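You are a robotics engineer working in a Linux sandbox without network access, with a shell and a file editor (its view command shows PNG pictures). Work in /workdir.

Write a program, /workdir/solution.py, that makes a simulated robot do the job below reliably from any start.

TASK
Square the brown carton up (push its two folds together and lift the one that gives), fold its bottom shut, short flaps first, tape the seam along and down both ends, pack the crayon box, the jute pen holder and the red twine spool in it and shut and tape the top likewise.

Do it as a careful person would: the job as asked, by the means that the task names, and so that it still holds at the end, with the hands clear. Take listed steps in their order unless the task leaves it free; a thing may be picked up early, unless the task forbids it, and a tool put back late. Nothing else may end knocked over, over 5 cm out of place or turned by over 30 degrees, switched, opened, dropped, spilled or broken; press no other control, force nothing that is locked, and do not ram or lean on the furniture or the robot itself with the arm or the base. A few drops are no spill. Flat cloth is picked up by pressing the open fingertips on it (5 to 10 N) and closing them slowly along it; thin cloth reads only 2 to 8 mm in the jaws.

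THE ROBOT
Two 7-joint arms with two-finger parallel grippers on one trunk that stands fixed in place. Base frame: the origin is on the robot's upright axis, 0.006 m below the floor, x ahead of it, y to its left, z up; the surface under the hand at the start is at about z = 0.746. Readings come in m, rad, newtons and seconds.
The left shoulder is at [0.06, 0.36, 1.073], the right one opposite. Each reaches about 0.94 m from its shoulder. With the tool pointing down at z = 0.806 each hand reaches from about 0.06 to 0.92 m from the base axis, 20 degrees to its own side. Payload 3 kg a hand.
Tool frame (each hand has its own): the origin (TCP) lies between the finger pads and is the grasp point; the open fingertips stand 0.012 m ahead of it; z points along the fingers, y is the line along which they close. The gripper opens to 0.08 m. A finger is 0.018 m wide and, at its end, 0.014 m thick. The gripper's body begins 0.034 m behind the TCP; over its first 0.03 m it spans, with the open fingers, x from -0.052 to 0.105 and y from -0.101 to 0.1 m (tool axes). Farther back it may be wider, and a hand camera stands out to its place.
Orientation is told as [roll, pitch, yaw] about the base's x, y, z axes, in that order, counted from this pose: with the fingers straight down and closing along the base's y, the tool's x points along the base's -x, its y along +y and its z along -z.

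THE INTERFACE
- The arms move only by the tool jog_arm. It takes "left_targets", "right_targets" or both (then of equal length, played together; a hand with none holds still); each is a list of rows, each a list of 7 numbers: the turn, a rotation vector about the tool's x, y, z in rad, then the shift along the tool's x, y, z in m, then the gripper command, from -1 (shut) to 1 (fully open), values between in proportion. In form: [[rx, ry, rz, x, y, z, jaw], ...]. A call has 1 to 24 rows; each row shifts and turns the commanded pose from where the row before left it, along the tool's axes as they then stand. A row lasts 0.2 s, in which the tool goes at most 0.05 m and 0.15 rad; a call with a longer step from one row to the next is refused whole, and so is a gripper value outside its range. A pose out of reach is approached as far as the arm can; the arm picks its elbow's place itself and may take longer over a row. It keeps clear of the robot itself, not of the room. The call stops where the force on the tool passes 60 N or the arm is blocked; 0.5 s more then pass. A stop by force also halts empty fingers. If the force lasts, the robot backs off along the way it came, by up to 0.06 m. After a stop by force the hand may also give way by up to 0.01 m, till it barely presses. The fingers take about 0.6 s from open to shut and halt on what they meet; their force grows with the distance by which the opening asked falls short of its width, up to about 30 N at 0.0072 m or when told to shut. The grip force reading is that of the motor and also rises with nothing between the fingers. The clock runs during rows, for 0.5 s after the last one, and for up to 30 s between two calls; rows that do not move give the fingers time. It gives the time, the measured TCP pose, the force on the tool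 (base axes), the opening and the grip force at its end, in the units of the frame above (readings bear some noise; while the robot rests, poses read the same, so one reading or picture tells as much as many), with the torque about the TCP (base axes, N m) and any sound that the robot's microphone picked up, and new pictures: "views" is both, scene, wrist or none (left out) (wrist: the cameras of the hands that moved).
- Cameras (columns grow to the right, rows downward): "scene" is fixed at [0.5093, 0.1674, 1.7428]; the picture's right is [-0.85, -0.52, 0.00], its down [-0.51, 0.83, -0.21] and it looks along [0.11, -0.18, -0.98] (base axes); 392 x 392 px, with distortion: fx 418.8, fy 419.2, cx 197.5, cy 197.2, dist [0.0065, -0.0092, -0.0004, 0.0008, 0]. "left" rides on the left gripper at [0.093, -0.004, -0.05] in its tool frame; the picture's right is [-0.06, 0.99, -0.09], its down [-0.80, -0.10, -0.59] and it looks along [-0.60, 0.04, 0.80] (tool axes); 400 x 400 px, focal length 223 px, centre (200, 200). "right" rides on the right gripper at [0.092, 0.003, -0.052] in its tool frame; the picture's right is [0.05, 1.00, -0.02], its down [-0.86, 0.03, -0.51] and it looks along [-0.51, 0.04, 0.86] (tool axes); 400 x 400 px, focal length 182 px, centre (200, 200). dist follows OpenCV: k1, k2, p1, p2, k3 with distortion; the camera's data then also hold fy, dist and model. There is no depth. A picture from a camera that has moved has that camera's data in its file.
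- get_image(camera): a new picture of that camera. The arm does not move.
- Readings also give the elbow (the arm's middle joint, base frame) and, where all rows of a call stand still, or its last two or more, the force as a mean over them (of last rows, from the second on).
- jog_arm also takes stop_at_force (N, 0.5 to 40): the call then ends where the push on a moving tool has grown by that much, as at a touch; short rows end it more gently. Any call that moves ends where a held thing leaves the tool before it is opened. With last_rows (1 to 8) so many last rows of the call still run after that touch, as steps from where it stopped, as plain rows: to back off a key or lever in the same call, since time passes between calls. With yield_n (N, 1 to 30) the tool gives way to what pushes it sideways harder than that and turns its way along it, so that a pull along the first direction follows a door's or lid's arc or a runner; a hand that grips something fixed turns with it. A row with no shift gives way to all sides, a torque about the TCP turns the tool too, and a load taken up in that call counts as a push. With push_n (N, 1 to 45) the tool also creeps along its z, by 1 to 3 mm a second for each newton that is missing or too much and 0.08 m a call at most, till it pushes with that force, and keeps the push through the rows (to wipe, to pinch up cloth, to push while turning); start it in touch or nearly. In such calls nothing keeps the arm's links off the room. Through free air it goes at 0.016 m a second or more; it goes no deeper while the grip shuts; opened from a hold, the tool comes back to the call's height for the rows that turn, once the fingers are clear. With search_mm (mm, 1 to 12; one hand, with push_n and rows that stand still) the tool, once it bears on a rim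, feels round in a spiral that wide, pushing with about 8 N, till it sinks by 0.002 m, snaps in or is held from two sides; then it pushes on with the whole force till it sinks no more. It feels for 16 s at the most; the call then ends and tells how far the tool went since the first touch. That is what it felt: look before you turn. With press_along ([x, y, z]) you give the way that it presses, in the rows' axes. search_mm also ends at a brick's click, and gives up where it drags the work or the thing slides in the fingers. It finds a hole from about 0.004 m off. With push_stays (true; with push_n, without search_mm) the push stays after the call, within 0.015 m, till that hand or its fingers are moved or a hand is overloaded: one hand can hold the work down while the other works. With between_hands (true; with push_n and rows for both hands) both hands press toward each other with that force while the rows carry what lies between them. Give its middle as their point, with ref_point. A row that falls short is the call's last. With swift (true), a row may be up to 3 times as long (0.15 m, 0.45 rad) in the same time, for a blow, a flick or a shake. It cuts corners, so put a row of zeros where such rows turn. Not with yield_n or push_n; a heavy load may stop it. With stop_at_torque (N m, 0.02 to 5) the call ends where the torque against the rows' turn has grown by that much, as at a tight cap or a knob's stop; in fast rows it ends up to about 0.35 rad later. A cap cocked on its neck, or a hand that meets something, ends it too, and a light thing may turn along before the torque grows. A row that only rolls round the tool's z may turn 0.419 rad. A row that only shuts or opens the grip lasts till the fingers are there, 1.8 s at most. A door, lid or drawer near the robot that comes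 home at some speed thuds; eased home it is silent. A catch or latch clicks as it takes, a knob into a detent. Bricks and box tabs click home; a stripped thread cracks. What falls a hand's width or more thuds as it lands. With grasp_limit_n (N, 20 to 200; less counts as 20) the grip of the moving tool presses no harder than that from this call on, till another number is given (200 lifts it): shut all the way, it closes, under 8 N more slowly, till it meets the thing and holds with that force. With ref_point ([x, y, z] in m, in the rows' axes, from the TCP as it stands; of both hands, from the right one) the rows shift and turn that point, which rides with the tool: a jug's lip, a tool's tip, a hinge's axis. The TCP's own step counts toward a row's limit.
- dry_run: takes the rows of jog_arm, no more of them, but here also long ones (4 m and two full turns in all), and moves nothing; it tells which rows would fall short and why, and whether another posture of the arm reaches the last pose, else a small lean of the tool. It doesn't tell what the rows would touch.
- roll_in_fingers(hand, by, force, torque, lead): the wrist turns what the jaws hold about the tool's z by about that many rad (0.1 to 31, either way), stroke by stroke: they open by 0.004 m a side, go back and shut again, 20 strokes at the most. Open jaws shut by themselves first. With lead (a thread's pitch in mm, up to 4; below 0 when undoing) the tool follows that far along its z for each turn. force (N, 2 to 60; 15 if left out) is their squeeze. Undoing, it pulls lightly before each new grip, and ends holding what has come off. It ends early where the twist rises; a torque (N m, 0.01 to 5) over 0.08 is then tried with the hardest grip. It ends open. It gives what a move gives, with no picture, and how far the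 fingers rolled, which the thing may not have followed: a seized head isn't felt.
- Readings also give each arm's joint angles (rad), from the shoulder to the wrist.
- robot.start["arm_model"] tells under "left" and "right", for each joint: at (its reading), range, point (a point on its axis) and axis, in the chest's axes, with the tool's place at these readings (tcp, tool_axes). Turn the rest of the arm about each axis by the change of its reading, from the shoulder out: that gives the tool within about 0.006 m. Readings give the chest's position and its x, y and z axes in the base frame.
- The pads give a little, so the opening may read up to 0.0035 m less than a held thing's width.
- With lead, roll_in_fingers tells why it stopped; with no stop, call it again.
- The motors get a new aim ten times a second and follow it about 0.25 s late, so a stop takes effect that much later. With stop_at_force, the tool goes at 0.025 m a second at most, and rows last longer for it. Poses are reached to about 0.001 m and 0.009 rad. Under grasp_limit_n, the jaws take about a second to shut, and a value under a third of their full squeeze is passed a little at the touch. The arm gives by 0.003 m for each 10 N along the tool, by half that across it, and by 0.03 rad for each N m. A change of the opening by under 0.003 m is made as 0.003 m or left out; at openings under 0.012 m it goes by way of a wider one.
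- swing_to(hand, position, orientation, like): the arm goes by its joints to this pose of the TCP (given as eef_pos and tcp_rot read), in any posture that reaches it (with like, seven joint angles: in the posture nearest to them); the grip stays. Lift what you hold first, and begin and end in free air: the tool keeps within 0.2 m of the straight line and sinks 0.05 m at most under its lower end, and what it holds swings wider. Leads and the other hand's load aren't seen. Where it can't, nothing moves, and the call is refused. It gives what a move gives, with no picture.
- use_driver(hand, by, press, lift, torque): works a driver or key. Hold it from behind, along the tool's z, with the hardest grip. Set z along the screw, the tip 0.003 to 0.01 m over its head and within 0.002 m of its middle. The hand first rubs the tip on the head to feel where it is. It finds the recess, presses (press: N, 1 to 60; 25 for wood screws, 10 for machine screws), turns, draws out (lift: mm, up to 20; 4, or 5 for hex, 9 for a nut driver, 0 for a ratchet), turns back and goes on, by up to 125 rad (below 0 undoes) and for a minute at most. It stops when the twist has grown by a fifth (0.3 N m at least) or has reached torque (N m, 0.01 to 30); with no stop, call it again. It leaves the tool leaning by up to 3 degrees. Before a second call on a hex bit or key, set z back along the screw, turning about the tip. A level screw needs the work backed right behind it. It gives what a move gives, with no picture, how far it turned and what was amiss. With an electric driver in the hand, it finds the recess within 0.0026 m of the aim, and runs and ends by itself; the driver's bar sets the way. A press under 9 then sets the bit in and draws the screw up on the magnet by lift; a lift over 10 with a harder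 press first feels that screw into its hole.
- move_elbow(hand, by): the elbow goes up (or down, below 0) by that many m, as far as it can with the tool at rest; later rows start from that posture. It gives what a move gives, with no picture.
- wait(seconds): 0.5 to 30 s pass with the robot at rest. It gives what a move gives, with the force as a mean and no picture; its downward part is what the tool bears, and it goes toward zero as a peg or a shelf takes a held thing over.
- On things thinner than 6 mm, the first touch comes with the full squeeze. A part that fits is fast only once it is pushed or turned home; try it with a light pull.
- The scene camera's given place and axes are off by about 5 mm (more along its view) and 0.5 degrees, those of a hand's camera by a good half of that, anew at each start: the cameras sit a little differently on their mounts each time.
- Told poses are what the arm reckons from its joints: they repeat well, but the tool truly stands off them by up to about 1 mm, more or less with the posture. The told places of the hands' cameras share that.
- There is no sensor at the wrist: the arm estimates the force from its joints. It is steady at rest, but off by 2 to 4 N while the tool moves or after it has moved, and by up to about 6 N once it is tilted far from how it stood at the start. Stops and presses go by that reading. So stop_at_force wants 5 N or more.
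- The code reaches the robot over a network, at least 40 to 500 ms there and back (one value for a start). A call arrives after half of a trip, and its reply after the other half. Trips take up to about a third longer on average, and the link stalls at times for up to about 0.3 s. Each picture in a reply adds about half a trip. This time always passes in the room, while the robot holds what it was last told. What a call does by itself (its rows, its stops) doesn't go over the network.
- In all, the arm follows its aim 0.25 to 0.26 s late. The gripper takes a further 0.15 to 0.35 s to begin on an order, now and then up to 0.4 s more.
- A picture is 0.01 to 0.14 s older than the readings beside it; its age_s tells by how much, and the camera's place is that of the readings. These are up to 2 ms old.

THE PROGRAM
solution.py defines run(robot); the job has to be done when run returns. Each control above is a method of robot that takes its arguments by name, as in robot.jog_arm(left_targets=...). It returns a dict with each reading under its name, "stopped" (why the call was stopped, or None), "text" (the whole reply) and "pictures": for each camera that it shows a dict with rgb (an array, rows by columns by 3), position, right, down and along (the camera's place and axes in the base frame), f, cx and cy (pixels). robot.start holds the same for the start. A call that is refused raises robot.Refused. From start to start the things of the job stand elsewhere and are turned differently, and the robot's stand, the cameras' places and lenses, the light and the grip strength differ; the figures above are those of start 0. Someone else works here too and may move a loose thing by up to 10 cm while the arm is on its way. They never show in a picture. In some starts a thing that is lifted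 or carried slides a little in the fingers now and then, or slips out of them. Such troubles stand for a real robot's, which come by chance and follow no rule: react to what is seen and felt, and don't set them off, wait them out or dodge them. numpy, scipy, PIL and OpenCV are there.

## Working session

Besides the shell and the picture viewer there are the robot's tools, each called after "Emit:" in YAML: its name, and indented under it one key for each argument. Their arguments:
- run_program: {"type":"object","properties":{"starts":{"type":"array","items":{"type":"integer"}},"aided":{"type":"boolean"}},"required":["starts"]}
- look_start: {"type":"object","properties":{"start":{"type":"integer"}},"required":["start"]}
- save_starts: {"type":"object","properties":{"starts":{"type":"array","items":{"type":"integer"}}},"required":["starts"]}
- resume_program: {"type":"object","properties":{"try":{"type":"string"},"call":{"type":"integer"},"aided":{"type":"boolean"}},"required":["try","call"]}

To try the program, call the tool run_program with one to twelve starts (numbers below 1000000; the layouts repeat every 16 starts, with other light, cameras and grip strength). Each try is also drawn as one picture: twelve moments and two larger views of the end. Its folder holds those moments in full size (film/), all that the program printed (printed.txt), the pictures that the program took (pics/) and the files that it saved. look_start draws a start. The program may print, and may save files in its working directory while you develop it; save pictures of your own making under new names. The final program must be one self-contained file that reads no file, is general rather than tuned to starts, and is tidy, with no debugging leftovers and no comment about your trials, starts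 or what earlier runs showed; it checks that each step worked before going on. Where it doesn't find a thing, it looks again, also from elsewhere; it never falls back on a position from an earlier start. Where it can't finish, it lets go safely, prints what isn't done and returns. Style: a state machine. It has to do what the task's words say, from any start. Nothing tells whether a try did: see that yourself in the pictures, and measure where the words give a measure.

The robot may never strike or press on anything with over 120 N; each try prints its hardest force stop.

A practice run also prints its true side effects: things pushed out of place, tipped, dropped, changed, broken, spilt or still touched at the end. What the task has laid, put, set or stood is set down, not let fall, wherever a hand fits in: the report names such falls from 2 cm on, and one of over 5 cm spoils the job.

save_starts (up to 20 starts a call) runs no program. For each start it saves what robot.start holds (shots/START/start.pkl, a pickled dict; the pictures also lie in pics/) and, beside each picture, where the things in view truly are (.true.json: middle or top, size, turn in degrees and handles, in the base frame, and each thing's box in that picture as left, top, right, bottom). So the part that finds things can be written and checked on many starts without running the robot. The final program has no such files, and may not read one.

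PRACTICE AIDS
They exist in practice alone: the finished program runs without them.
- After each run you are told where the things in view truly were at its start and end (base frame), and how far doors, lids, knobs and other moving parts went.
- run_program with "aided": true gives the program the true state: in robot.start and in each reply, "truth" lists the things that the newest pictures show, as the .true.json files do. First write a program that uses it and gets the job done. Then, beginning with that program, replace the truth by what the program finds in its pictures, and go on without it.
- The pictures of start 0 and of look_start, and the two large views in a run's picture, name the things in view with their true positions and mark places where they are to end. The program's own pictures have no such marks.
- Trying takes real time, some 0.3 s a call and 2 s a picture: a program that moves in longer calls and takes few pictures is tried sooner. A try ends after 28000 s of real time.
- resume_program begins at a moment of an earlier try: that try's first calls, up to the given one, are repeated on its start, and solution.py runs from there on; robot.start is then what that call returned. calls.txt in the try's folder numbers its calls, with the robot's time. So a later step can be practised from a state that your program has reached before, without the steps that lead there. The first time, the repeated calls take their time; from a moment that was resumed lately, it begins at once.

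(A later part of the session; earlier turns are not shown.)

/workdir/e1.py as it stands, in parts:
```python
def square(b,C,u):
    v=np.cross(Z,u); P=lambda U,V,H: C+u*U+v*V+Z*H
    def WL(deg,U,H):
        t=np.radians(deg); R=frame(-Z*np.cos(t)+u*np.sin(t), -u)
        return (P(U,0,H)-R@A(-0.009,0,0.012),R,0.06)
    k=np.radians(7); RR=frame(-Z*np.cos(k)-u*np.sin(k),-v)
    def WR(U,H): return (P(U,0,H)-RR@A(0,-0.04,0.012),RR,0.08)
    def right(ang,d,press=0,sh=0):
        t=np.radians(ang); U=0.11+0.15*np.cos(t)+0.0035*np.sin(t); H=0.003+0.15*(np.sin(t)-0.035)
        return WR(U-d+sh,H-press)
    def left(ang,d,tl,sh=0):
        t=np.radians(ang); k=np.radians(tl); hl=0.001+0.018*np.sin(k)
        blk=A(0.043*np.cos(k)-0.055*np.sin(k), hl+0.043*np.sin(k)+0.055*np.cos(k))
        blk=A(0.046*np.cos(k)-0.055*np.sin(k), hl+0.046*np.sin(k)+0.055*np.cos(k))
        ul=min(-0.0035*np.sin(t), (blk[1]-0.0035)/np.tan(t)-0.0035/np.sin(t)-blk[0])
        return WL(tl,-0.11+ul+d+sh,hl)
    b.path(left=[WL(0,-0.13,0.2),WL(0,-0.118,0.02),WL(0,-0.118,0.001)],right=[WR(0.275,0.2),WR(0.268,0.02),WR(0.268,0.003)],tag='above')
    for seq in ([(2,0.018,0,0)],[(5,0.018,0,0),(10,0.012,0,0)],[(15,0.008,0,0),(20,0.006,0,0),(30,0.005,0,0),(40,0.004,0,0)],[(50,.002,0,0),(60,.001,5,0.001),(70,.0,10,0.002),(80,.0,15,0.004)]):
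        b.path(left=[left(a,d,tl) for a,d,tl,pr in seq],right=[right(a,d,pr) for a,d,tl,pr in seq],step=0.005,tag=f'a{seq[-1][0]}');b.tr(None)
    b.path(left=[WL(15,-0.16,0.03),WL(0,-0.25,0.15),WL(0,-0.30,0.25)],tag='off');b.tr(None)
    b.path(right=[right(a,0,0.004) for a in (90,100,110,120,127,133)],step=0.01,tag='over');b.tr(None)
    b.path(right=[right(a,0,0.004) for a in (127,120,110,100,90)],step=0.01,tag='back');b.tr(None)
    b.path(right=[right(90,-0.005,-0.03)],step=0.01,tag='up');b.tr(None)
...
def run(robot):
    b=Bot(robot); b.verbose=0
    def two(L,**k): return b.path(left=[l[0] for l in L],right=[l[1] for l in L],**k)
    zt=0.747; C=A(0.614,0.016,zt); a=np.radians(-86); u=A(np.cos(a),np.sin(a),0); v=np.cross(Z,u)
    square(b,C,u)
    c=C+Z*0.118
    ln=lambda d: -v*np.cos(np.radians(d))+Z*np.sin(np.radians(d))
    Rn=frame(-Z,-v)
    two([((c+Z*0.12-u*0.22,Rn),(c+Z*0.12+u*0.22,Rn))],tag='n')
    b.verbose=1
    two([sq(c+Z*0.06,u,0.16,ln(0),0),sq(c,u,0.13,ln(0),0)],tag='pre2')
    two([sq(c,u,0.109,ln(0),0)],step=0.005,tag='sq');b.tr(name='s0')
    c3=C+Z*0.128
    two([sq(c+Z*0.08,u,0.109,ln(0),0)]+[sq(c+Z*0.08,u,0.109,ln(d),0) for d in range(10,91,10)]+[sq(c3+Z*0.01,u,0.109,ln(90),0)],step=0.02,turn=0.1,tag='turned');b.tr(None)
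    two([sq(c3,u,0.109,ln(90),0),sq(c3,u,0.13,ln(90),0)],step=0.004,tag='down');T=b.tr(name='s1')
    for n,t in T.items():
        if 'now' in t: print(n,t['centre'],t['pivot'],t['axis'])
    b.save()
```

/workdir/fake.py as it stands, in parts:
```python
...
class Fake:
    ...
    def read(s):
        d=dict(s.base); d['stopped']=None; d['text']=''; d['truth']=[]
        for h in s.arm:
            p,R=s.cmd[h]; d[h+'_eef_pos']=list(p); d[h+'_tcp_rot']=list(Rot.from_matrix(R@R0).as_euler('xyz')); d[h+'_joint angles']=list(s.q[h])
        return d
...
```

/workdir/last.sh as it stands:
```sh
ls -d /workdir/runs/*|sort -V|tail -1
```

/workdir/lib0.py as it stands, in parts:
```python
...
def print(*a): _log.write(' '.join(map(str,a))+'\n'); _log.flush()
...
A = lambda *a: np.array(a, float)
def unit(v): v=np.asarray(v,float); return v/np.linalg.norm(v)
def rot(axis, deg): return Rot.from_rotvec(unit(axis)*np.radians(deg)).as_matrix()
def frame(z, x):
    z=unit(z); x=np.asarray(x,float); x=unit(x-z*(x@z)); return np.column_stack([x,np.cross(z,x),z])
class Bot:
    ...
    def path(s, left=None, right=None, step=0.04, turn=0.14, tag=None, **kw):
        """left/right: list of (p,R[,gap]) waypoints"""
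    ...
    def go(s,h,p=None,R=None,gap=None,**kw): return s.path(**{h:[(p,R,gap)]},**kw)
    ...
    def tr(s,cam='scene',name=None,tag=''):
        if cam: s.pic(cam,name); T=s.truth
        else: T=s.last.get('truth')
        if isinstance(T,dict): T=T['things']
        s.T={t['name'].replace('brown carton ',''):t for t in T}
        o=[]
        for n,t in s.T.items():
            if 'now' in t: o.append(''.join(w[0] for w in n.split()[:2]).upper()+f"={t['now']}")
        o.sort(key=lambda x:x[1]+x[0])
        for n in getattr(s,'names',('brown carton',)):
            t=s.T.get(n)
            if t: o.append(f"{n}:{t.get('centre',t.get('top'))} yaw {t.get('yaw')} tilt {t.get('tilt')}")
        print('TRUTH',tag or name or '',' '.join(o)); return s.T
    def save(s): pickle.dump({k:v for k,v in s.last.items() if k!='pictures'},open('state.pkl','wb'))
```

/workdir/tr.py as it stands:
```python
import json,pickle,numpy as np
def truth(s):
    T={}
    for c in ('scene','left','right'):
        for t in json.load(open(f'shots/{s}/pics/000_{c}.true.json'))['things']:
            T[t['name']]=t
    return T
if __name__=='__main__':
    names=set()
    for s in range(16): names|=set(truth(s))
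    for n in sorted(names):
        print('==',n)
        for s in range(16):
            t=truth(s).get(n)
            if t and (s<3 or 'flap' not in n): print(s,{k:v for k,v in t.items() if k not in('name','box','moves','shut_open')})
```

```bash
cd /workdir && cat $(./last.sh)/log.txt
```

```text
[above] t=4  | l [0.6041 0.1427 0.7596] e=[-1.   0.  -0.4] r=0.1 F=[0.7, 0.1, 1.5] gap=0.0598 | r [ 0.6328 -0.2118  0.7721] e=[2.8 1.4 5.3] r=1.7 F=[1.6, 1.2, 13.0] gap=0.0801 
[a2] t=6  | l [0.6076 0.1331 0.7592] e=[ 0.7 16.2 -0.8] r=1.1 F=[-1.2, 31.8, 7.1] gap=0.0598 | r [ 0.633  -0.2048  0.7707] e=[  4.8 -17.5   3.9] r=2.6 F=[3.4, -34.4, 10.6] gap=0.0801 
TRUTH  BB=0.0 LB=0.0 RB=-0.0 BT=0.0 FT=0.0 LT=0.0 RT=-0.0 BW=178.0 LW=2.0 RW=2.0 brown carton:[0.614, 0.015, 0.749] yaw -86.0 tilt 0
[a10] t=8  | l [0.6071 0.1341 0.7593] e=[ 0.6 10.8 -0.7] r=0.8 F=[-1.3, 22.1, 4.5] gap=0.0598 | r [ 0.631  -0.2028  0.7878] e=[  2.5 -11.2   0.2] r=1.2 F=[1.4, -22.8, -0.3] gap=0.0801 
TRUTH  BB=0.0 LB=0.0 RB=-0.0 BT=0.0 FT=0.1 LT=0.0 RT=-0.0 BW=171.7 LW=8.3 RW=8.3 brown carton:[0.612, 0.016, 0.749] yaw -86.0 tilt 0
[a40] t=12  | l [0.6062 0.136  0.7591] e=[ 0.4  3.  -0.9] r=0.5 F=[0.1, 7.4, 2.3] gap=0.0598 | r [ 0.6282 -0.1721  0.8593] e=[ 1.3 -3.6  1.3] r=0.7 F=[-0.8, -9.9, 1.7] gap=0.0801 
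TRUTH  BB=0.0 FB=0.0 LB=0.0 RB=-0.0 BT=0.0 FT=0.1 LT=0.0 RT=-0.0 BW=141.7 LW=38.3 RW=38.3 brown carton:[0.611, 0.016, 0.749] yaw -86.0 tilt 0
[a80] t=17  | l [0.6038 0.1597 0.762 ] e=[-0.2  0.3  0.1] r=0.5 F=[-0.3, 2.9, 1.7] gap=0.0598 | r [ 0.6218 -0.0877  0.9082] e=[ 0.7 -2.7  2.9] r=0.6 F=[-1.7, -8.2, 5.4] gap=0.0801 
TRUTH  BB=0.0 FB=0.3 LB=0.0 RB=-0.0 BT=0.0 FT=0.2 LT=0.0 RT=0.0 BW=109.4 LW=70.6 RW=70.6 brown carton:[0.61, 0.032, 0.749] yaw -86.0 tilt 0
[off] t=20  | l [0.5921 0.3244 1.0083] e=[-0.3  0.2 -0.7] r=0.2 F=[1.0, -0.8, 0.2] gap=0.0598 
TRUTH  BB=0.0 FB=0.3 LB=-0.0 RB=-0.0 BT=0.0 FT=0.2 LT=-0.0 RT=-0.0 BW=158.1 LW=21.9 RW=21.9 brown carton:[0.607, 0.089, 0.749] yaw -86.0 tilt 0
[over] t=24  | r [0.6118 0.0436 0.8678] e=[-0.2 -0.3  0.6] r=0.1 F=[0.6, -1.3, 0.4] gap=0.0801 
TRUTH  BB=0.0 FB=0.3 LB=-0.0 RB=-0.0 BT=0.0 FT=0.2 LT=-0.0 RT=-0.0 BW=158.1 LW=21.9 RW=21.9 brown carton:[0.607, 0.089, 0.749] yaw -86.0 tilt 0
[back] t=27  | r [ 0.6195 -0.0595  0.9087] e=[ 0.3 -0.4  1.2] r=0.0 F=[-0.5, 0.0, -2.8] gap=0.0801 
TRUTH  BB=0.0 FB=0.3 LB=-0.0 RB=-0.0 BT=0.0 FT=0.2 LT=-0.0 RT=-0.0 BW=158.1 LW=21.9 RW=21.9 brown carton:[0.607, 0.089, 0.749] yaw -86.0 tilt 0
[up] t=28  | r [ 0.6194 -0.0643  0.942 ] e=[-0.2 -0.2  0.5] r=0.1 F=[-0.8, 0.5, -2.0] gap=0.0801 
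TRUTH  BB=0.0 FB=0.3 LB=-0.0 RB=-0.0 BT=0.0 FT=0.2 LT=-0.0 RT=-0.0 BW=158.1 LW=21.9 RW=21.9 brown carton:[0.607, 0.089, 0.749] yaw -86.0 tilt 0
[n] t=31  | l [0.5988 0.235  0.9847] e=[ 0.1 -0.5 -0.3] r=0.3 F=[-0.6, 2.0, 1.1] gap=0.0598 | r [ 0.6295 -0.2036  0.9857] e=[ 0.2 -0.1  0.7] r=0.3 F=[-0.3, 1.2, -2.7] gap=0.0801 
[pre2] t=35  | l [0.6041 0.1575 0.8644] e=[ 0.  -0.2 -0.6] r=0.3 F=[0.7, -0.5, 2.0] gap=0.0301 T=[-0.03, -0.21, 0.29] q=[-0.45  0.77  0.48  2.04  1.41  1.28 -1.15] | r [ 0.6238 -0.1255  0.8665] e=[-0.1  0.2  1.5] r=0.4 F=[-0.9, -1.9, -2.1] gap=0.0304 T=[0.3, -0.13, -0.23] q=[-0.08  0.78  0.15  1.86  1.48  1.5  -1.07] 
[sq] t=37  | l [0.6058 0.1399 0.865 ] e=[0.2 3.2 0. ] r=1.5 F=[1.0, 5.9, 4.5] gap=0.0301 T=[0.6, -0.05, 0.11] q=[-0.43  0.76  0.5   2.04  1.44  1.23 -1.14] | r [ 0.6237 -0.1095  0.8656] e=[ 1.3 -4.8  0.6] r=1.4 F=[0.9, -10.3, -0.4] gap=0.0304 T=[-0.36, -0.35, 0.09] q=[-0.06  0.78  0.16  1.87  1.49  1.46 -1.06] 
TRUTH s0 BB=0.0 FB=0.3 LB=0.0 BT=0.0 FT=0.2 LT=-0.0 BW=159.6 LW=20.4 brown carton:[0.605, 0.107, 0.749] yaw -85.0 tilt 0
[turned] t=44  | l [0.6052 0.1366 0.8839] e=[-0.4 -0.1 -1.1] r=0.1 F=[0.7, -0.6, 1.7] gap=0.0301 T=[0.06, -0.28, 0.23] q=[-0.41  0.72  0.49  2.06  1.47  1.27  0.44] | r [ 0.6221 -0.1043  0.8864] e=[-0.3  0.4  1.4] r=0.2 F=[-1.4, -1.5, -3.8] gap=0.0304 T=[0.51, -0.04, -0.13] q=[-0.05  0.73  0.16  1.89  1.52  1.48  0.52] 
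TRUTH  BB=0.0 FB=0.3 LB=0.0 BT=0.0 FT=0.2 LT=-0.0 BW=156.4 LW=23.6 brown carton:[0.604, 0.11, 0.749] yaw -85.0 tilt 0
[down] t=46  | l [0.6039 0.1576 0.8745] e=[-0.2 -0.1 -0.5] r=0.1 F=[1.6, -1.8, 0.6] gap=0.0301 T=[0.0, -0.38, 0.02] q=[-0.44  0.73  0.46  2.05  1.44  1.3   0.43] | r [ 0.624  -0.1257  0.8758] e=[ 0.1 -0.   0.8] r=0.1 F=[-0.7, -0.1, -3.5] gap=0.0304 T=[0.43, -0.02, -0.11] q=[-0.08  0.76  0.14  1.88  1.48  1.5   0.51] 
TRUTH s1 BB=0.0 FB=0.3 LB=0.0 BT=0.0 FT=0.2 LT=-0.0 BW=156.4 LW=23.6 brown carton:[0.604, 0.11, 0.749] yaw -85.0 tilt 0
left wall [0.601, 0.152, 0.782] [0.606, 0.083, 0.811] [-1.0, -0.08, 0.0]
back wall [0.615, -0.027, 0.813] [0.623, -0.137, 0.811] [-1.0, -0.08, 0.0]
left top flap [0.688, 0.159, 0.782] [0.65, 0.156, 0.782] [-0.07, 0.91, -0.4]
left bottom flap [0.514, 0.145, 0.782] [0.552, 0.148, 0.782] [0.07, -0.91, 0.4]
back top flap [0.706, -0.02, 0.813] [0.668, -0.023, 0.813] [-0.08, 1.0, 0.0]
back bottom flap [0.524, -0.034, 0.813] [0.562, -0.031, 0.813] [0.08, -1.0, 0.0]
front top flap [0.695, 0.117, 0.749] [0.657, 0.114, 0.749] [0.08, -1.0, 0.0]
front bottom flap [0.513, 0.103, 0.749] [0.551, 0.106, 0.749] [-0.08, 1.0, 0.0]
```

```bash
cd /workdir && cat > lay.py <<'E'
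import numpy as np,cv2,json
from tr import truth
ims=[]
for s in range(16):
    T=truth(s); im=np.full((250,400,3),255,np.uint8); k=250
    px=lambda p:(int(200-(p[1]+0.1)*k),int(250-(p[0]-0.05)*k))
    def fr(t):
        a=np.radians(t['yaw']); u=np.array([np.cos(a),np.sin(a)]); v=np.array([-u[1],u[0]]); c=np.array(t['centre'][:2]); return lambda U,V:c+u*U+v*V
    def rect(f,u0,u1,v0,v1,col): cv2.polylines(im,[np.array([px(f(a,b)) for a,b in((u0,v0),(u1,v0),(u1,v1),(u0,v1))])],True,col,1)
    for x in(0.4,0.6,0.8): cv2.line(im,px((x,1)),px((x,-1)),(230,230,230),1)
    for y in np.arange(-.8,.7,.2): cv2.line(im,px((0,y)),px((1.1,y)),(230,230,230) if abs(y)>.01 else (180,180,180),1)
    for y in(.36,-.36): cv2.circle(im,px((.06,y)),5,(0,0,0),-1)
    for n,t in T.items():
        if n=='brown carton': rect(fr(t),-.11,.26,-.128,.128,(0,100,160))
        elif n=='red tape gun':
            g=fr(t); f=lambda U,V:g(U-.0925,V-.0175); rect(f,-.057,.073,-.011,.011,(0,0,0)); cv2.circle(im,px(f(.129,.026)),int(.055*k),(0,0,255),1); cv2.circle(im,px(f(.236,-.036)),3,(0,0,0),-1); cv2.line(im,px(f(.07,0)),px(f(.236,-.036)),(0,0,255),1)
        elif n in('crayon box','jute pen holder','red twine spool','carton leaflet'):
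            a,b=t['size'][:2]; rect(fr(t),-a/2,a/2,-b/2,b/2,(0,150,0))
        elif 'carton' not in n: print(s,n,t)
    cv2.putText(im,str(s),(5,20),0,.7,(0,0,0),2); cv2.rectangle(im,(0,0),(399,249),(0,0,0),1); ims.append(im)
cv2.imwrite('v/a.png',np.vstack([np.hstack(ims[i:i+4]) for i in range(0,16,4)]))
E
python3 lay.py
```

```text
(no output)
```

View /workdir/v/a.png

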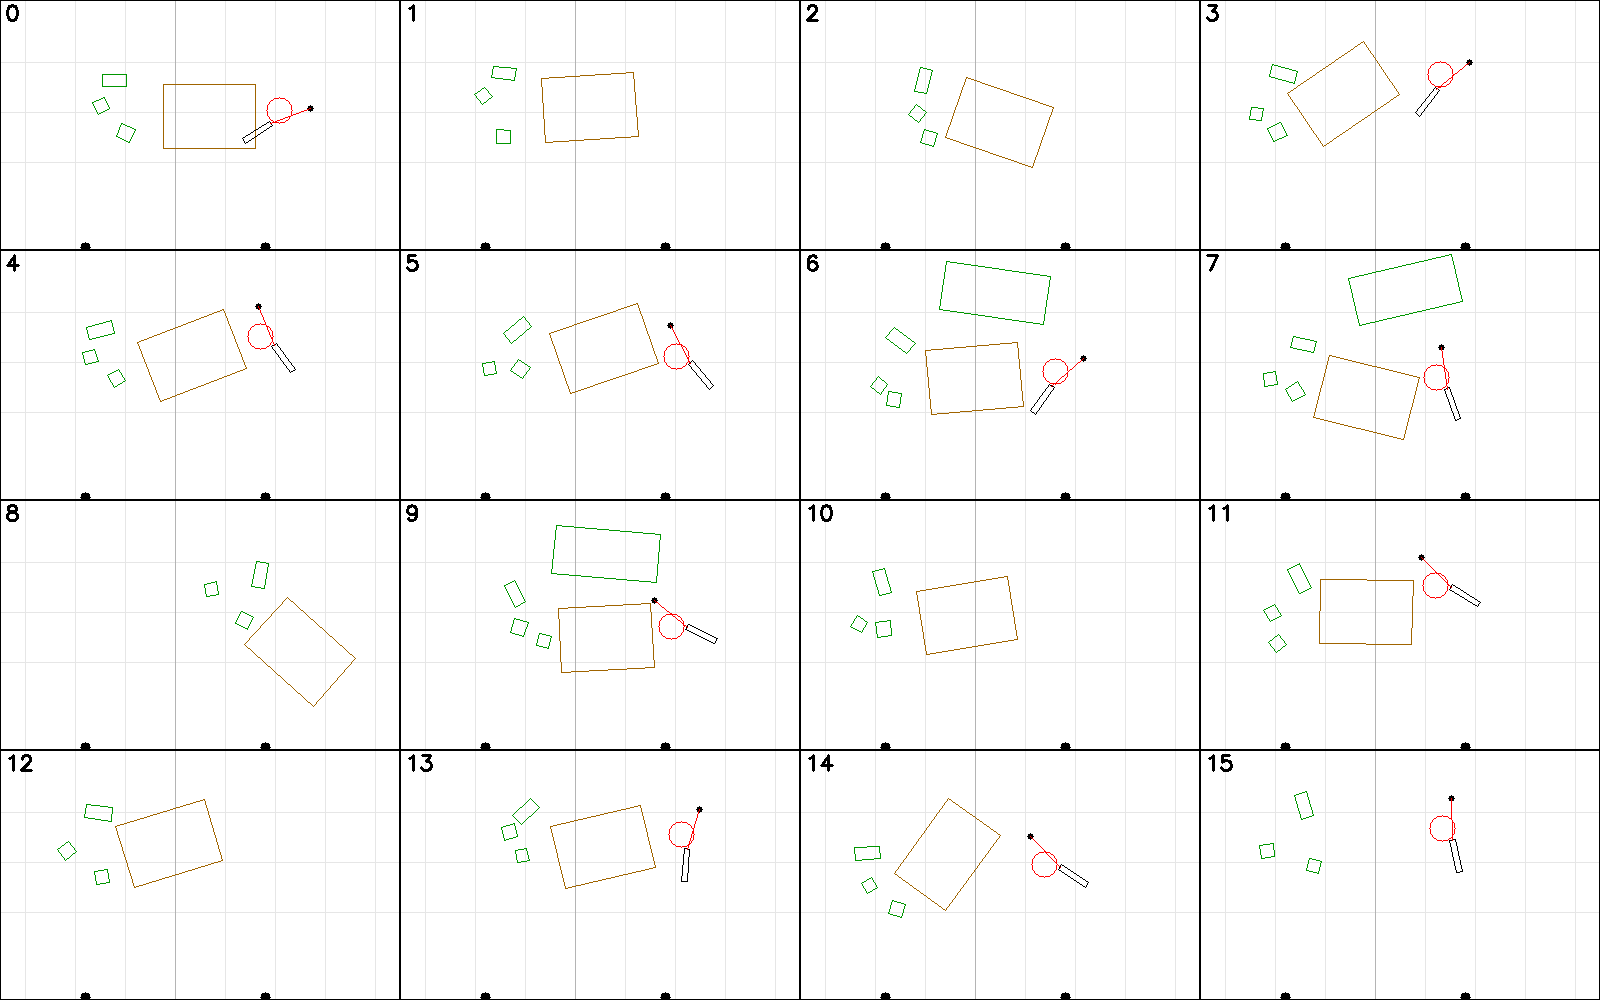

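Emit:
save_starts:
  starts: [16,17,18,19,20,21,22,23,24,25,26,27,28,29,30,31,40,56]

```text
shots/16: start.pkl, pics/000_scene.true.json, pics/000_right.true.json, pics/000_left.true.json
shots/17: start.pkl, pics/000_scene.true.json, pics/000_right.true.json, pics/000_left.true.json
shots/18: start.pkl, pics/000_scene.true.json, pics/000_right.true.json, pics/000_left.true.json
shots/19: start.pkl, pics/000_scene.true.json, pics/000_right.true.json, pics/000_left.true.json
shots/20: start.pkl, pics/000_scene.true.json, pics/000_right.true.json, pics/000_left.true.json
shots/21: start.pkl, pics/000_scene.true.json, pics/000_right.true.json, pics/000_left.true.json
shots/22: start.pkl, pics/000_scene.true.json, pics/000_right.true.json, pics/000_left.true.json
shots/23: start.pkl, pics/000_scene.true.json, pics/000_right.true.json, pics/000_left.true.json
shots/24: start.pkl, pics/000_scene.true.json, pics/000_right.true.json, pics/000_left.true.json
shots/25: start.pkl, pics/000_scene.true.json, pics/000_right.true.json, pics/000_left.true.json
shots/26: start.pkl, pics/000_scene.true.json, pics/000_right.true.json, pics/000_left.true.json
shots/27: start.pkl, pics/000_scene.true.json, pics/000_right.true.json, pics/000_left.true.json
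shots/28: start.pkl, pics/000_scene.true.json, pics/000_right.true.json, pics/000_left.true.json
shots/29: start.pkl, pics/000_scene.true.json, pics/000_right.true.json, pics/000_left.true.json
shots/30: start.pkl, pics/000_scene.true.json, pics/000_right.true.json, pics/000_left.true.json
shots/31: start.pkl, pics/000_scene.true.json, pics/000_right.true.json, pics/000_left.true.json
shots/40: start.pkl, pics/000_scene.true.json, pics/000_right.true.json, pics/000_left.true.json
shots/56: start.pkl, pics/000_scene.true.json, pics/000_right.true.json, pics/000_left.true.json
```

```bash
cd /workdir && python3 -c "
from tr import *
for l in (0,1,6,8,9,14,15):
  for s in [l,l+16]+([40,56] if l==8 else []):
    T=truth(s); print(s,[(T[n]['centre'],T[n]['yaw']) if n in T else None for n in ('brown carton','red tape gun','crayon box','carton leaflet')], T['crayon box']['size'], T.get('brown carton inside',{}).get('size'))
"
```

```text
0 [([0.586, -0.062, 0.749], -90.0), ([0.582, -0.392, 0.775], -57.0), ([0.729, 0.243, 0.759], 90.0), None] [0.096, 0.048, 0.025] [0.208, 0.138]
16 [([0.586, -0.062, 0.749], -90.0), ([0.582, -0.392, 0.775], -57.0), ([0.729, 0.243, 0.759], 90.0), ([0.947, -0.091, 0.879], -113.0)] [0.096, 0.048, 0.025] [0.208, 0.138]
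1 [([0.614, 0.016, 0.749], -86.0), None, ([0.757, 0.284, 0.76], -97.0), None] [0.093, 0.046, 0.026] [0.208, 0.138]
17 [([0.614, 0.016, 0.749], -86.0), None, ([0.757, 0.284, 0.76], -97.0), None] [0.093, 0.046, 0.026] [0.208, 0.138]
6 [([0.53, 0.077, 0.734], -85.0), ([0.531, -0.306, 0.761], -36.0), ([0.688, 0.298, 0.743], 52.0), ([0.878, -0.08, 0.865], -98.0)] [0.106, 0.053, 0.022] [0.208, 0.138]
22 [([0.53, 0.077, 0.734], -85.0), ([0.531, -0.306, 0.761], -36.0), ([0.688, 0.298, 0.743], 52.0), ([0.878, -0.079, 0.865], -98.0)] [0.106, 0.053, 0.022] [0.208, 0.138]
8 [([0.493, -0.445, 0.733], -132.0), None, ([0.751, -0.341, 0.742], -10.0), None] [0.101, 0.05, 0.023] [0.208, 0.138]
24 [([0.493, -0.445, 0.733], -132.0), None, ([0.751, -0.341, 0.742], -10.0), None] [0.101, 0.05, 0.023] [0.208, 0.138]
40 [None, None, ([0.751, -0.341, 0.742], -10.0), None] [0.101, 0.05, 0.023] [0.208, 0.138]
56 [None, ([0.283, -0.793, 0.76], -38.0), ([0.751, -0.342, 0.742], -10.0), None] [0.101, 0.05, 0.023] [0.208, 0.138]
9 [([0.494, -0.051, 0.743], -87.0), ([0.536, -0.422, 0.77], 64.0), ([0.675, 0.24, 0.754], -153.0), ([0.833, -0.125, 0.874], -95.0)] [0.097, 0.048, 0.026] [0.208, 0.138]
25 [([0.494, -0.051, 0.743], -87.0), ([0.536, -0.422, 0.77], 64.0), ([0.675, 0.24, 0.754], -153.0), ([0.833, -0.125, 0.874], -95.0)] [0.097, 0.048, 0.026] [0.208, 0.138]
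14 [([0.571, 0.155, 0.741], -36.0), ([0.578, -0.313, 0.768], 56.0), ([0.637, 0.43, 0.751], 94.0), None] [0.099, 0.05, 0.024] [0.208, 0.138]
30 [([0.571, 0.155, 0.741], -36.0), ([0.578, -0.313, 0.768], 56.0), ([0.637, 0.43, 0.751], 94.0), None] [0.099, 0.05, 0.024] [0.208, 0.138]
15 [None, ([0.704, -0.288, 0.761], 13.0), ([0.828, 0.285, 0.743], 17.0), None] [0.1, 0.05, 0.022] [0.208, 0.138]
31 [([0.633, 0.046, 0.734], -106.0), None, ([0.828, 0.285, 0.743], 17.0), None] [0.1, 0.05, 0.022] [0.208, 0.138]
```

```bash
cd /workdir
python3 - <<'E'
s=open('e1.py').read()
s=s.replace("""[(50,.002,0,0),(60,.001,5,0.001),(70,.0,10,0.002),(80,.0,15,0.004)]):
        b.path(left=[left(a,d,tl) for a,d,tl,pr in seq],right=[right(a,d,pr) for a,d,tl,pr in seq],step=0.005,tag=f'a{seq[-1][0]}');b.tr(None)
""","""[(50,.003,0,0),(60,.003,5,0.0),(70,.003,10,0.0),(80,.003,15,0.0)],[(90,.003,20,0)],[(97,.003,22,0.003)]):
        S=lambda a:0.04*min(1,1-np.cos(np.radians(a)))
        b.path(left=[left(a,d,tl,S(a)) for a,d,tl,pr in seq],right=[right(a,d,pr,S(a)) for a,d,tl,pr in seq],step=0.005,tag=f'a{seq[-1][0]}');b.tr(None)
    C=C+u*0.04
""")
s=s.replace("WL(15,-0.16,0.03)","WL(20,-0.19,0.04)")
s=s.replace("""    square(b,C,u)
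""","""    Rn=frame(-Z,-v)
    b.path(right=[(C+u*0.1+Z*0.1,Rn,0.08),(C+u*0.1+Z*0.03,Rn)]); b.go('right',C+u*0.1+Z*0.022,step=0.003,tag='on')
    b.path(right=[(C+u*0.06+Z*0.022,Rn),(C+u*0.06+Z*0.1,Rn)],step=0.01,tag='slid');b.tr(None); C=C-u*0.04
    square(b,C,u); C=C+u*0.04
""")
open('e1.py','w').write(s)
E
cat lib0.py e1.py > solution.py
```

```text
(no output)
```

Emit:
run_program:
  starts: [1]
  aided: true

```text
start 1: the program ran to its end; ended at 56 s after 22 calls; force stops 0; side effects: none; picture: runs/017_start1/film.png
truly, at the start (base frame, m): brown carton middle [0.614, 0.016, 0.749], turned -86.0 degrees; crayon box middle [0.757, 0.284, 0.76], turned -97.0 degrees; brown carton inside top [0.567, 0.013, 0.825], turned -86.0 degrees; jute pen holder middle [0.503, 0.285, 0.783], turned 88.0 degrees; red twine spool middle [0.667, 0.366, 0.768], turned -141.0 degrees; brown carton back bottom flap middle [0.534, -0.14, 0.758], turned to 0.0 degrees (shut 90.0, open 0.0); brown carton front bottom flap middle [0.523, 0.01, 0.749], turned to 0.0 degrees (shut 90.0, open 0.0); brown carton left bottom flap middle [0.524, 0.045, 0.755], turned to 0.0 degrees (shut 90.0, open 0.0); brown carton right bottom flap middle [0.54, -0.174, 0.751], turned to -0.0 degrees (shut 90.0, open 0.0); brown carton back wall middle [0.625, -0.133, 0.758], turned to 178.0 degrees (shut 90.0, open 0.0); brown carton left wall middle [0.611, 0.051, 0.755], turned to 2.0 degrees (shut 90.0, open 0.0); brown carton right wall middle [0.627, -0.168, 0.751], turned to 2.0 degrees (shut 90.0, open 0.0); brown carton back top flap middle [0.716, -0.127, 0.758], turned to 0.0 degrees (shut 90.0, open 0.0); brown carton front top flap middle [0.705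, 0.023, 0.749], turned to 0.0 degrees (shut 90.0, open 0.0); brown carton left top flap middle [0.699, 0.058, 0.755], turned to 0.0 degrees (shut 90.0, open 0.0); brown carton right top flap middle [0.714, -0.162, 0.751], turned to -0.0 degrees (shut 90.0, open 0.0)
truly, at the end (base frame, m): brown carton middle [0.614, 0.038, 0.749], turned -86.0 degrees; crayon box middle [0.757, 0.284, 0.76], turned -97.0 degrees; brown carton inside top [0.567, 0.035, 0.825], turned -86.0 degrees; jute pen holder middle [0.503, 0.285, 0.783], turned 88.0 degrees; red twine spool middle [0.667, 0.366, 0.768], turned -141.0 degrees; brown carton back wall middle [0.625, -0.111, 0.758], turned to 178.0 degrees (shut 90.0, open 0.0); brown carton left wall middle [0.612, 0.073, 0.755], turned to 2.0 degrees (shut 90.0, open 0.0); brown carton back bottom flap middle [0.533, -0.118, 0.758], turned to 0.0 degrees (shut 90.0, open 0.0); brown carton back top flap middle [0.716, -0.105, 0.758], turned to 0.0 degrees (shut 90.0, open 0.0); brown carton right bottom flap middle [0.54, -0.152, 0.751], turned to 0.0 degrees (shut 90.0, open 0.0); brown carton left bottom flap middle [0.525, 0.067, 0.755], turned to 0.0 degrees (shut 90.0, open 0.0); brown carton left top flap middle [0.699, 0.079, 0.755], turned to 0.0 degrees (shut 90.0, open 0.0); brown carton front bottom flap middle [0.523, 0.032, 0.749], turned to 0.0 degrees (shut 90.0, open 0.0); brown carton front top flap middle [0.706, 0.044, 0.749], turned to 0.0 degrees (shut 90.0, open 0.0); red tape gun middle [0.602, -0.341, 0.776], turned -38.0 degrees; carton leaflet middle [0.928, -0.021, 0.88], turned -90.0 degrees
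truly, parts that move: brown carton back bottom flap turns from 90 (shut) to 0 (open) degrees: 0 at the start, 0 to 0 on the way, 0 at the end; brown carton front bottom flap turns from 90 (shut) to 0 (open) degrees: 0 at the start, 0 to 0 on the way, 0 at the end; brown carton left bottom flap turns from 90 (shut) to 0 (open) degrees: 0 at the start, 0 to 0 on the way, 0 at the end; brown carton right bottom flap turns from 90 (shut) to 0 (open) degrees: -0 at the start, -0 to -0 on the way, 0 at the end; brown carton back wall turns from 90 (shut) to 0 (open) degrees: 178 at the start, 178 to 178 on the way, 178 at the end; brown carton left wall turns from 90 (shut) to 0 (open) degrees: 2 at the start, 2 to 2 on the way, 2 at the end; brown carton right wall turns from 90 (shut) to 0 (open) degrees: 2 at the start, 2 to 2 on the way, 2 at the end; brown carton back top flap turns from 90 (shut) to 0 (open) degrees: 0 at the start, 0 to 0 on the way, 0 at the end
```

```bash
cd /workdir && cut -c1-330 $(./last.sh)/log.txt
```

```text
[on] t=4  | r [ 0.6213 -0.0837  0.7721] e=[0.3 0.1 3.1] r=0.1 F=[-1.7, -2.2, 6.1] gap=0.0801 
[slid] t=7  | r [ 0.6178 -0.0441  0.8473] e=[-0.4 -0.2  0.3] r=0.2 F=[0.3, -2.1, -1.9] gap=0.0801 
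TRUTH  BB=0.0 FB=0.0 LB=0.0 RB=-0.0 BT=0.0 FT=0.0 LT=0.0 RT=-0.0 BW=178.0 LW=2.0 RW=2.0 brown carton:[0.614, 0.039, 0.749] yaw -86.0 tilt 0
[above] t=11  | l [0.6017 0.1822 0.7598] e=[-0.7 -0.4 -0.2] r=0.2 F=[1.5, -0.4, 1.1] gap=0.0598 | r [ 0.6283 -0.1729  0.7713] e=[1.1 0.4 4.5] r=0.8 F=[-2.2, -0.8, 8.0] gap=0.0801 
[a2] t=13  | l [0.6037 0.1657 0.7595] e=[-0.5  8.9 -0.5] r=0.5 F=[-3.3, 18.7, 5.0] gap=0.0602 | r [ 0.6281 -0.1526  0.7714] e=[ 2.7 -5.2  4.6] r=1.3 F=[0.5, -13.0, 9.8] gap=0.0801 
TRUTH  BB=0.0 FB=0.0 LB=0.0 RB=0.0 BT=0.0 FT=0.0 LT=0.0 RT=0.0 BW=178.0 LW=2.0 RW=2.0 brown carton:[0.614, 0.048, 0.753] yaw -86.0 tilt 2
[a10] t=15  | l [0.6034 0.1621 0.7594] e=[-0.3 -0.5 -0.6] r=0.2 F=[0.5, 1.0, 0.2] gap=0.0598 | r [ 0.6258 -0.1516  0.7884] e=[0.  0.7 0.8] r=0.2 F=[-0.6, 1.4, -2.4] gap=0.0801 
TRUTH  BB=0.0 FB=0.0 LB=0.0 RB=0.0 BT=0.0 FT=0.0 LT=0.0 RT=0.0 BW=178.0 LW=2.0 RW=2.0 brown carton:[0.614, 0.038, 0.749] yaw -86.0 tilt 0
[a40] t=19  | l [0.6037 0.1638 0.7594] e=[ 0.   0.3 -0.6] r=0.2 F=[0.5, 1.5, 1.1] gap=0.0598 | r [ 0.6248 -0.1375  0.8581] e=[0.  0.4 0.1] r=0.2 F=[0.2, -0.5, -2.2] gap=0.0801 
TRUTH  BB=0.0 FB=0.0 LB=0.0 RB=0.0 BT=0.0 FT=0.0 LT=0.0 RT=0.0 BW=178.0 LW=2.0 RW=2.0 brown carton:[0.614, 0.038, 0.749] yaw -86.0 tilt 0
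[a80] t=23  | l [0.6032 0.1625 0.762 ] e=[-0.5 -0.8  0.1] r=0.2 F=[0.3, 1.0, 0.4] gap=0.0598 | r [ 0.6207 -0.0745  0.9097] e=[0.3 0.6 0.4] r=0.1 F=[0.3, -2.3, -1.5] gap=0.0801 
TRUTH  BB=0.0 FB=0.0 LB=0.0 RB=0.0 BT=0.0 FT=0.0 LT=0.0 RT=0.0 BW=178.0 LW=2.0 RW=2.0 brown carton:[0.614, 0.038, 0.749] yaw -86.0 tilt 0
[a90] t=25  | l [0.6034 0.1631 0.7626] e=[-0.3 -0.   0.2] r=0.2 F=[-0.3, 1.6, 1.2] gap=0.0598 | r [ 0.619  -0.0553  0.9124] e=[-0.   0.8  0.9] r=0.1 F=[-0.1, -1.1, -1.7] gap=0.0801 
TRUTH  BB=0.0 FB=0.0 LB=0.0 RB=0.0 BT=0.0 FT=0.0 LT=0.0 RT=0.0 BW=178.0 LW=2.0 RW=2.0 brown carton:[0.614, 0.038, 0.749] yaw -86.0 tilt 0
[a97] t=26  | l [0.6032 0.1695 0.7617] e=[-0.  -0.4 -0.8] r=0.2 F=[0.6, -0.4, 0.9] gap=0.0598 | r [ 0.6183 -0.0371  0.9081] e=[0.5 0.7 0.7] r=0.2 F=[-1.2, -1.2, 0.4] gap=0.0801 
TRUTH  BB=0.0 FB=0.0 LB=0.0 RB=0.0 BT=0.0 FT=0.0 LT=0.0 RT=0.0 BW=178.0 LW=2.0 RW=2.0 brown carton:[0.614, 0.038, 0.749] yaw -86.0 tilt 0
[off] t=29  | l [0.592  0.3242 1.0091] e=[-0.4 -0.   0.1] r=0.2 F=[1.7, -0.7, -0.4] gap=0.0598 
TRUTH  BB=0.0 FB=0.0 LB=0.0 RB=0.0 BT=0.0 FT=0.0 LT=0.0 RT=0.0 BW=178.0 LW=2.0 RW=2.0 brown carton:[0.614, 0.038, 0.749] yaw -86.0 tilt 0
[over] t=33  | r [0.6118 0.0449 0.8676] e=[-0.2  1.   0.4] r=0.1 F=[0.0, -0.7, 0.7] gap=0.0801 
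TRUTH  BB=0.0 FB=0.0 LB=0.0 RB=0.0 BT=0.0 FT=0.0 LT=0.0 RT=0.0 BW=178.0 LW=2.0 RW=2.0 brown carton:[0.614, 0.038, 0.749] yaw -86.0 tilt 0
[back] t=36  | r [ 0.6187 -0.0577  0.9083] e=[-0.5  1.4  0.8] r=0.2 F=[-0.5, 1.0, -1.3] gap=0.0801 
TRUTH  BB=0.0 FB=0.0 LB=0.0 RB=0.0 BT=0.0 FT=0.0 LT=0.0 RT=0.0 BW=178.0 LW=2.0 RW=2.0 brown carton:[0.614, 0.038, 0.749] yaw -86.0 tilt 0
[up] t=38  | r [ 0.6194 -0.0631  0.9413] e=[-0.2  1.  -0.2] r=0.1 F=[1.1, 0.3, -2.1] gap=0.0801 
TRUTH  BB=0.0 FB=0.0 LB=0.0 RB=0.0 BT=0.0 FT=0.0 LT=0.0 RT=0.0 BW=178.0 LW=2.0 RW=2.0 brown carton:[0.614, 0.038, 0.749] yaw -86.0 tilt 0
[n] t=41  | l [0.5987 0.2359 0.9845] e=[ 0.   0.4 -0.5] r=0.2 F=[0.7, 0.0, 0.4] gap=0.0598 | r [ 0.6293 -0.202   0.9856] e=[-0.   1.5  0.6] r=0.3 F=[-0.7, 0.7, 0.2] gap=0.0801 
[pre2] t=44  | l [0.6036 0.1573 0.8643] e=[-0.5 -0.4 -0.7] r=0.3 F=[1.7, -1.0, 1.8] gap=0.0301 T=[0.26, -0.3, -0.12] q=[-0.49  0.78  0.53  2.04  1.4   1.25 -1.15] | r [ 0.6237 -0.1243  0.8659] e=[-0.2  1.4  0.9] r=0.3 F=[-0.7, -1.4, -3.1] gap=0.0304 T=[0.51, -0.19, -0.12] q=[-0.16  0.8   0.24  1.86  1.43  1.45 -1.06] 
[sq] t=46  | l [0.6051 0.136  0.8642] e=[-0.5 -0.7 -0.8] r=0.2 F=[2.0, -0.6, 1.3] gap=0.0301 T=[0.04, -0.01, -0.01] q=[-0.46  0.79  0.55  2.03  1.43  1.22 -1.15] | r [ 0.6223 -0.1036  0.8657] e=[-0.1  1.1  0.7] r=0.2 F=[0.3, -3.8, -2.4] gap=0.0304 T=[0.47, -0.24, -0.08] q=[-0.14  0.8   0.26  1.87  1.46  1.42 -1.06] 
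TRUTH s0 BB=0.0 FB=0.0 LB=0.0 RB=0.0 BT=0.0 FT=0.0 LT=0.0 BW=178.0 LW=2.0 brown carton:[0.614, 0.038, 0.749] yaw -86.0 tilt 0
[turned] t=53  | l [0.6052 0.1359 0.8849] e=[-0.4 -0.8 -0.1] r=0.3 F=[1.9, -0.5, 2.0] gap=0.0301 T=[0.23, -0.09, 0.07] q=[-0.46  0.74  0.55  2.06  1.44  1.24  0.44] | r [ 0.6226 -0.1038  0.8859] e=[0.2 0.9 0.9] r=0.3 F=[-1.4, -0.4, -2.6] gap=0.0304 T=[0.4, -0.14, -0.15] q=[-0.12  0.75  0.23  1.89  1.48  1.45  0.52] 
TRUTH  BB=0.0 FB=0.0 LB=0.0 RB=0.0 BT=0.0 FT=0.0 LT=0.0 BW=178.0 LW=2.0 brown carton:[0.614, 0.038, 0.749] yaw -86.0 tilt 0
[down] t=56  | l [0.6042 0.1576 0.8752] e=[ 0.1 -0.1  0.2] r=0.2 F=[1.4, -1.7, 1.8] gap=0.0301 T=[0.05, -0.29, 0.08] q=[-0.48  0.75  0.52  2.05  1.41  1.26  0.44] | r [ 0.624  -0.1243  0.8755] e=[0.1 1.4 0.5] r=0.1 F=[-1.3, 2.1, -2.3] gap=0.0304 T=[0.32, 0.05, -0.2] q=[-0.14  0.77  0.22  1.88  1.45  1.47  0.51] 
TRUTH s1 BB=0.0 FB=0.0 LB=0.0 RB=0.0 BT=0.0 FT=0.0 LT=0.0 BW=178.0 LW=2.0 brown carton:[0.614, 0.038, 0.749] yaw -86.0 tilt 0
back wall [0.625, -0.111, 0.758] [0.632, -0.221, 0.756] [-1.0, -0.07, 0.0]
left wall [0.612, 0.073, 0.755] [0.617, -0.002, 0.756] [-1.0, -0.07, 0.0]
back bottom flap [0.533, -0.118, 0.758] [0.572, -0.115, 0.758] [0.07, -1.0, 0.0]
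back top flap [0.716, -0.105, 0.758] [0.678, -0.108, 0.758] [-0.07, 1.0, 0.0]
right bottom flap [0.54, -0.152, 0.751] [0.578, -0.15, 0.751] [-0.07, 1.0, -0.03]
left bottom flap [0.525, 0.067, 0.755] [0.563, 0.07, 0.755] [0.07, -1.0, 0.03]
left top flap [0.699, 0.079, 0.755] [0.661, 0.077, 0.755] [-0.07, 1.0, -0.03]
front bottom flap [0.523, 0.032, 0.749] [0.561, 0.035, 0.749] [-0.07, 1.0, 0.0]
front top flap [0.706, 0.044, 0.749] [0.667, 0.042, 0.749] [0.07, -1.0, 0.0]
```

```bash
cd /workdir && python3 - <<'E'
s=open('e1.py').read()
s=s.replace("C+u*0.06+Z*0.022,Rn),(C+u*0.06+Z*0.1,Rn)],step=0.01,tag='slid');b.tr(None); C=C-u*0.04","C+u*0.04+Z*0.022,Rn),(C+u*0.04+Z*0.1,Rn)],step=0.01,tag='slid');T=b.tr(None); C[:2]=T['brown carton']['centre'][:2]")
s=s.replace("    b.verbose=1\n","")
open('e1.py','w').write(s)
s=open('lib0.py').read()
s=s.replace("""            if 'now' in t: o.append(''.join(w[0] for w in n.split()[:2]).upper()+f"={t['now']}")""","""            if 'now' in t and abs(t['now'])>0.5 and n not in('back wall',): o.append(''.join(w[0] for w in n.split()[:2]).upper()+f"={t['now']:.0f}")""")
s=s.replace("""o+=f" | {h[0]} {p} e={((p-s.cmd[h][0])*1000).round(1)} r={np.degrees(Rot.from_matrix(R@s.cmd[h][1].T).magnitude()):.1f} F={L[h+'_wrist_force']} gap={L[h+'_finger_gap']}\"""","""o+=f" | {h[0]} {I(p*1000)} e={I((p-s.cmd[h][0])*1000)} r={np.degrees(Rot.from_matrix(R@s.cmd[h][1].T).magnitude()):.0f} F={I(L[h+'_wrist_force'])} g={L[h+'_finger_gap']*1000:.0f}\"""")
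s=s.replace("""o.append(f"{n}:{t.get('centre',t.get('top'))} yaw""","""o.append(f"{n[-6:]}:{I(1000*np.array(t.get('centre',t.get('top'))))} yaw""")
s=s.replace("print('TRUTH',","print(' T',")
s=s.replace("def unit(v)","I=lambda v:','.join(str(int(round(x))) for x in v)\ndef unit(v)")
open('lib0.py','w').write(s)
E
cat lib0.py e1.py > solution.py
```

```text
(no output)
```

Emit:
run_program:
  starts: [1]
  aided: true

```text
start 1: the program ran to its end; ended at 58 s after 22 calls; force stops 2, the hardest at 67 N; side effects: none; picture: runs/018_start1/film.png
truly, at the start (base frame, m): brown carton middle [0.614, 0.016, 0.749], turned -86.0 degrees; crayon box middle [0.757, 0.284, 0.76], turned -97.0 degrees; brown carton inside top [0.567, 0.013, 0.825], turned -86.0 degrees; jute pen holder middle [0.503, 0.285, 0.783], turned 88.0 degrees; red twine spool middle [0.667, 0.366, 0.768], turned -141.0 degrees; brown carton back bottom flap middle [0.534, -0.14, 0.758], turned to 0.0 degrees (shut 90.0, open 0.0); brown carton front bottom flap middle [0.523, 0.01, 0.749], turned to 0.0 degrees (shut 90.0, open 0.0); brown carton left bottom flap middle [0.524, 0.045, 0.755], turned to 0.0 degrees (shut 90.0, open 0.0); brown carton right bottom flap middle [0.54, -0.174, 0.751], turned to -0.0 degrees (shut 90.0, open 0.0); brown carton back wall middle [0.625, -0.133, 0.758], turned to 178.0 degrees (shut 90.0, open 0.0); brown carton left wall middle [0.611, 0.051, 0.755], turned to 2.0 degrees (shut 90.0, open 0.0); brown carton right wall middle [0.627, -0.168, 0.751], turned to 2.0 degrees (shut 90.0, open 0.0); brown carton back top flap middle [0.716, -0.127, 0.758], turned to 0.0 degrees (shut 90.0, open 0.0); brown carton front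 top flap middle [0.705, 0.023, 0.749], turned to 0.0 degrees (shut 90.0, open 0.0); brown carton left top flap middle [0.699, 0.058, 0.755], turned to 0.0 degrees (shut 90.0, open 0.0); brown carton right top flap middle [0.714, -0.162, 0.751], turned to -0.0 degrees (shut 90.0, open 0.0)
truly, at the end (base frame, m): brown carton middle [0.605, 0.206, 0.749], turned -87.0 degrees; crayon box middle [0.772, 0.343, 0.76], turned -132.0 degrees; brown carton inside top [0.558, 0.203, 0.825], turned -87.0 degrees; jute pen holder middle [0.499, 0.337, 0.783], turned 80.0 degrees; red twine spool middle [0.667, 0.366, 0.768], turned -141.0 degrees; brown carton back wall middle [0.614, 0.057, 0.767], turned to 174.7 degrees (shut 90.0, open 0.0); brown carton left wall middle [0.603, 0.242, 0.76], turned to 5.3 degrees (shut 90.0, open 0.0); brown carton back top flap middle [0.705, 0.062, 0.767], turned to 0.0 degrees (shut 90.0, open 0.0); brown carton back bottom flap middle [0.522, 0.052, 0.767], turned to 0.0 degrees (shut 90.0, open 0.0); brown carton front top flap middle [0.696, 0.211, 0.749], turned to 0.1 degrees (shut 90.0, open 0.0); brown carton front bottom flap middle [0.514, 0.201, 0.749], turned to 0.1 degrees (shut 90.0, open 0.0); brown carton right wall middle [0.616, 0.021, 0.756], turned to 5.3 degrees (shut 90.0, open 0.0); brown carton left top flap middle [0.69, 0.247, 0.759], turned to 0.3 degrees (shut 90.0, open 0.0); brown carton left bottom flap middle [0.515, 0.236, 0.76], turned to 0.0 degrees (shut 90.0, open 0.0); brown carton right top flap middle [0.703, 0.027, 0.756], turned to -0.1 degrees (shut 90.0, open 0.0); brown carton right bottom flap middle [0.528, 0.016, 0.756], turned to -0.1 degrees (shut 90.0, open 0.0)
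truly, parts that move: brown carton back bottom flap turns from 90 (shut) to 0 (open) degrees: 0 at the start, 0 to 0 on the way, 0 at the end; brown carton front bottom flap turns from 90 (shut) to 0 (open) degrees: 0 at the start, 0 to 0.1 on the way, 0.1 at the end; brown carton left bottom flap turns from 90 (shut) to 0 (open) degrees: 0 at the start, 0 to 0 on the way, 0 at the end; brown carton right bottom flap turns from 90 (shut) to 0 (open) degrees: -0 at the start, -0.1 to -0 on the way, -0.1 at the end; brown carton back wall turns from 90 (shut) to 0 (open) degrees: 178 at the start, 136.8 to 178 on the way, 174.7 at the end; brown carton left wall turns from 90 (shut) to 0 (open) degrees: 2 at the start, 2 to 43.2 on the way, 5.3 at the end; brown carton right wall turns from 90 (shut) to 0 (open) degrees: 2 at the start, 2 to 43.2 on the way, 5.3 at the end; brown carton back top flap turns from 90 (shut) to 0 (open) degrees: 0 at the start, 0 to 0 on the way, 0 at the end
```

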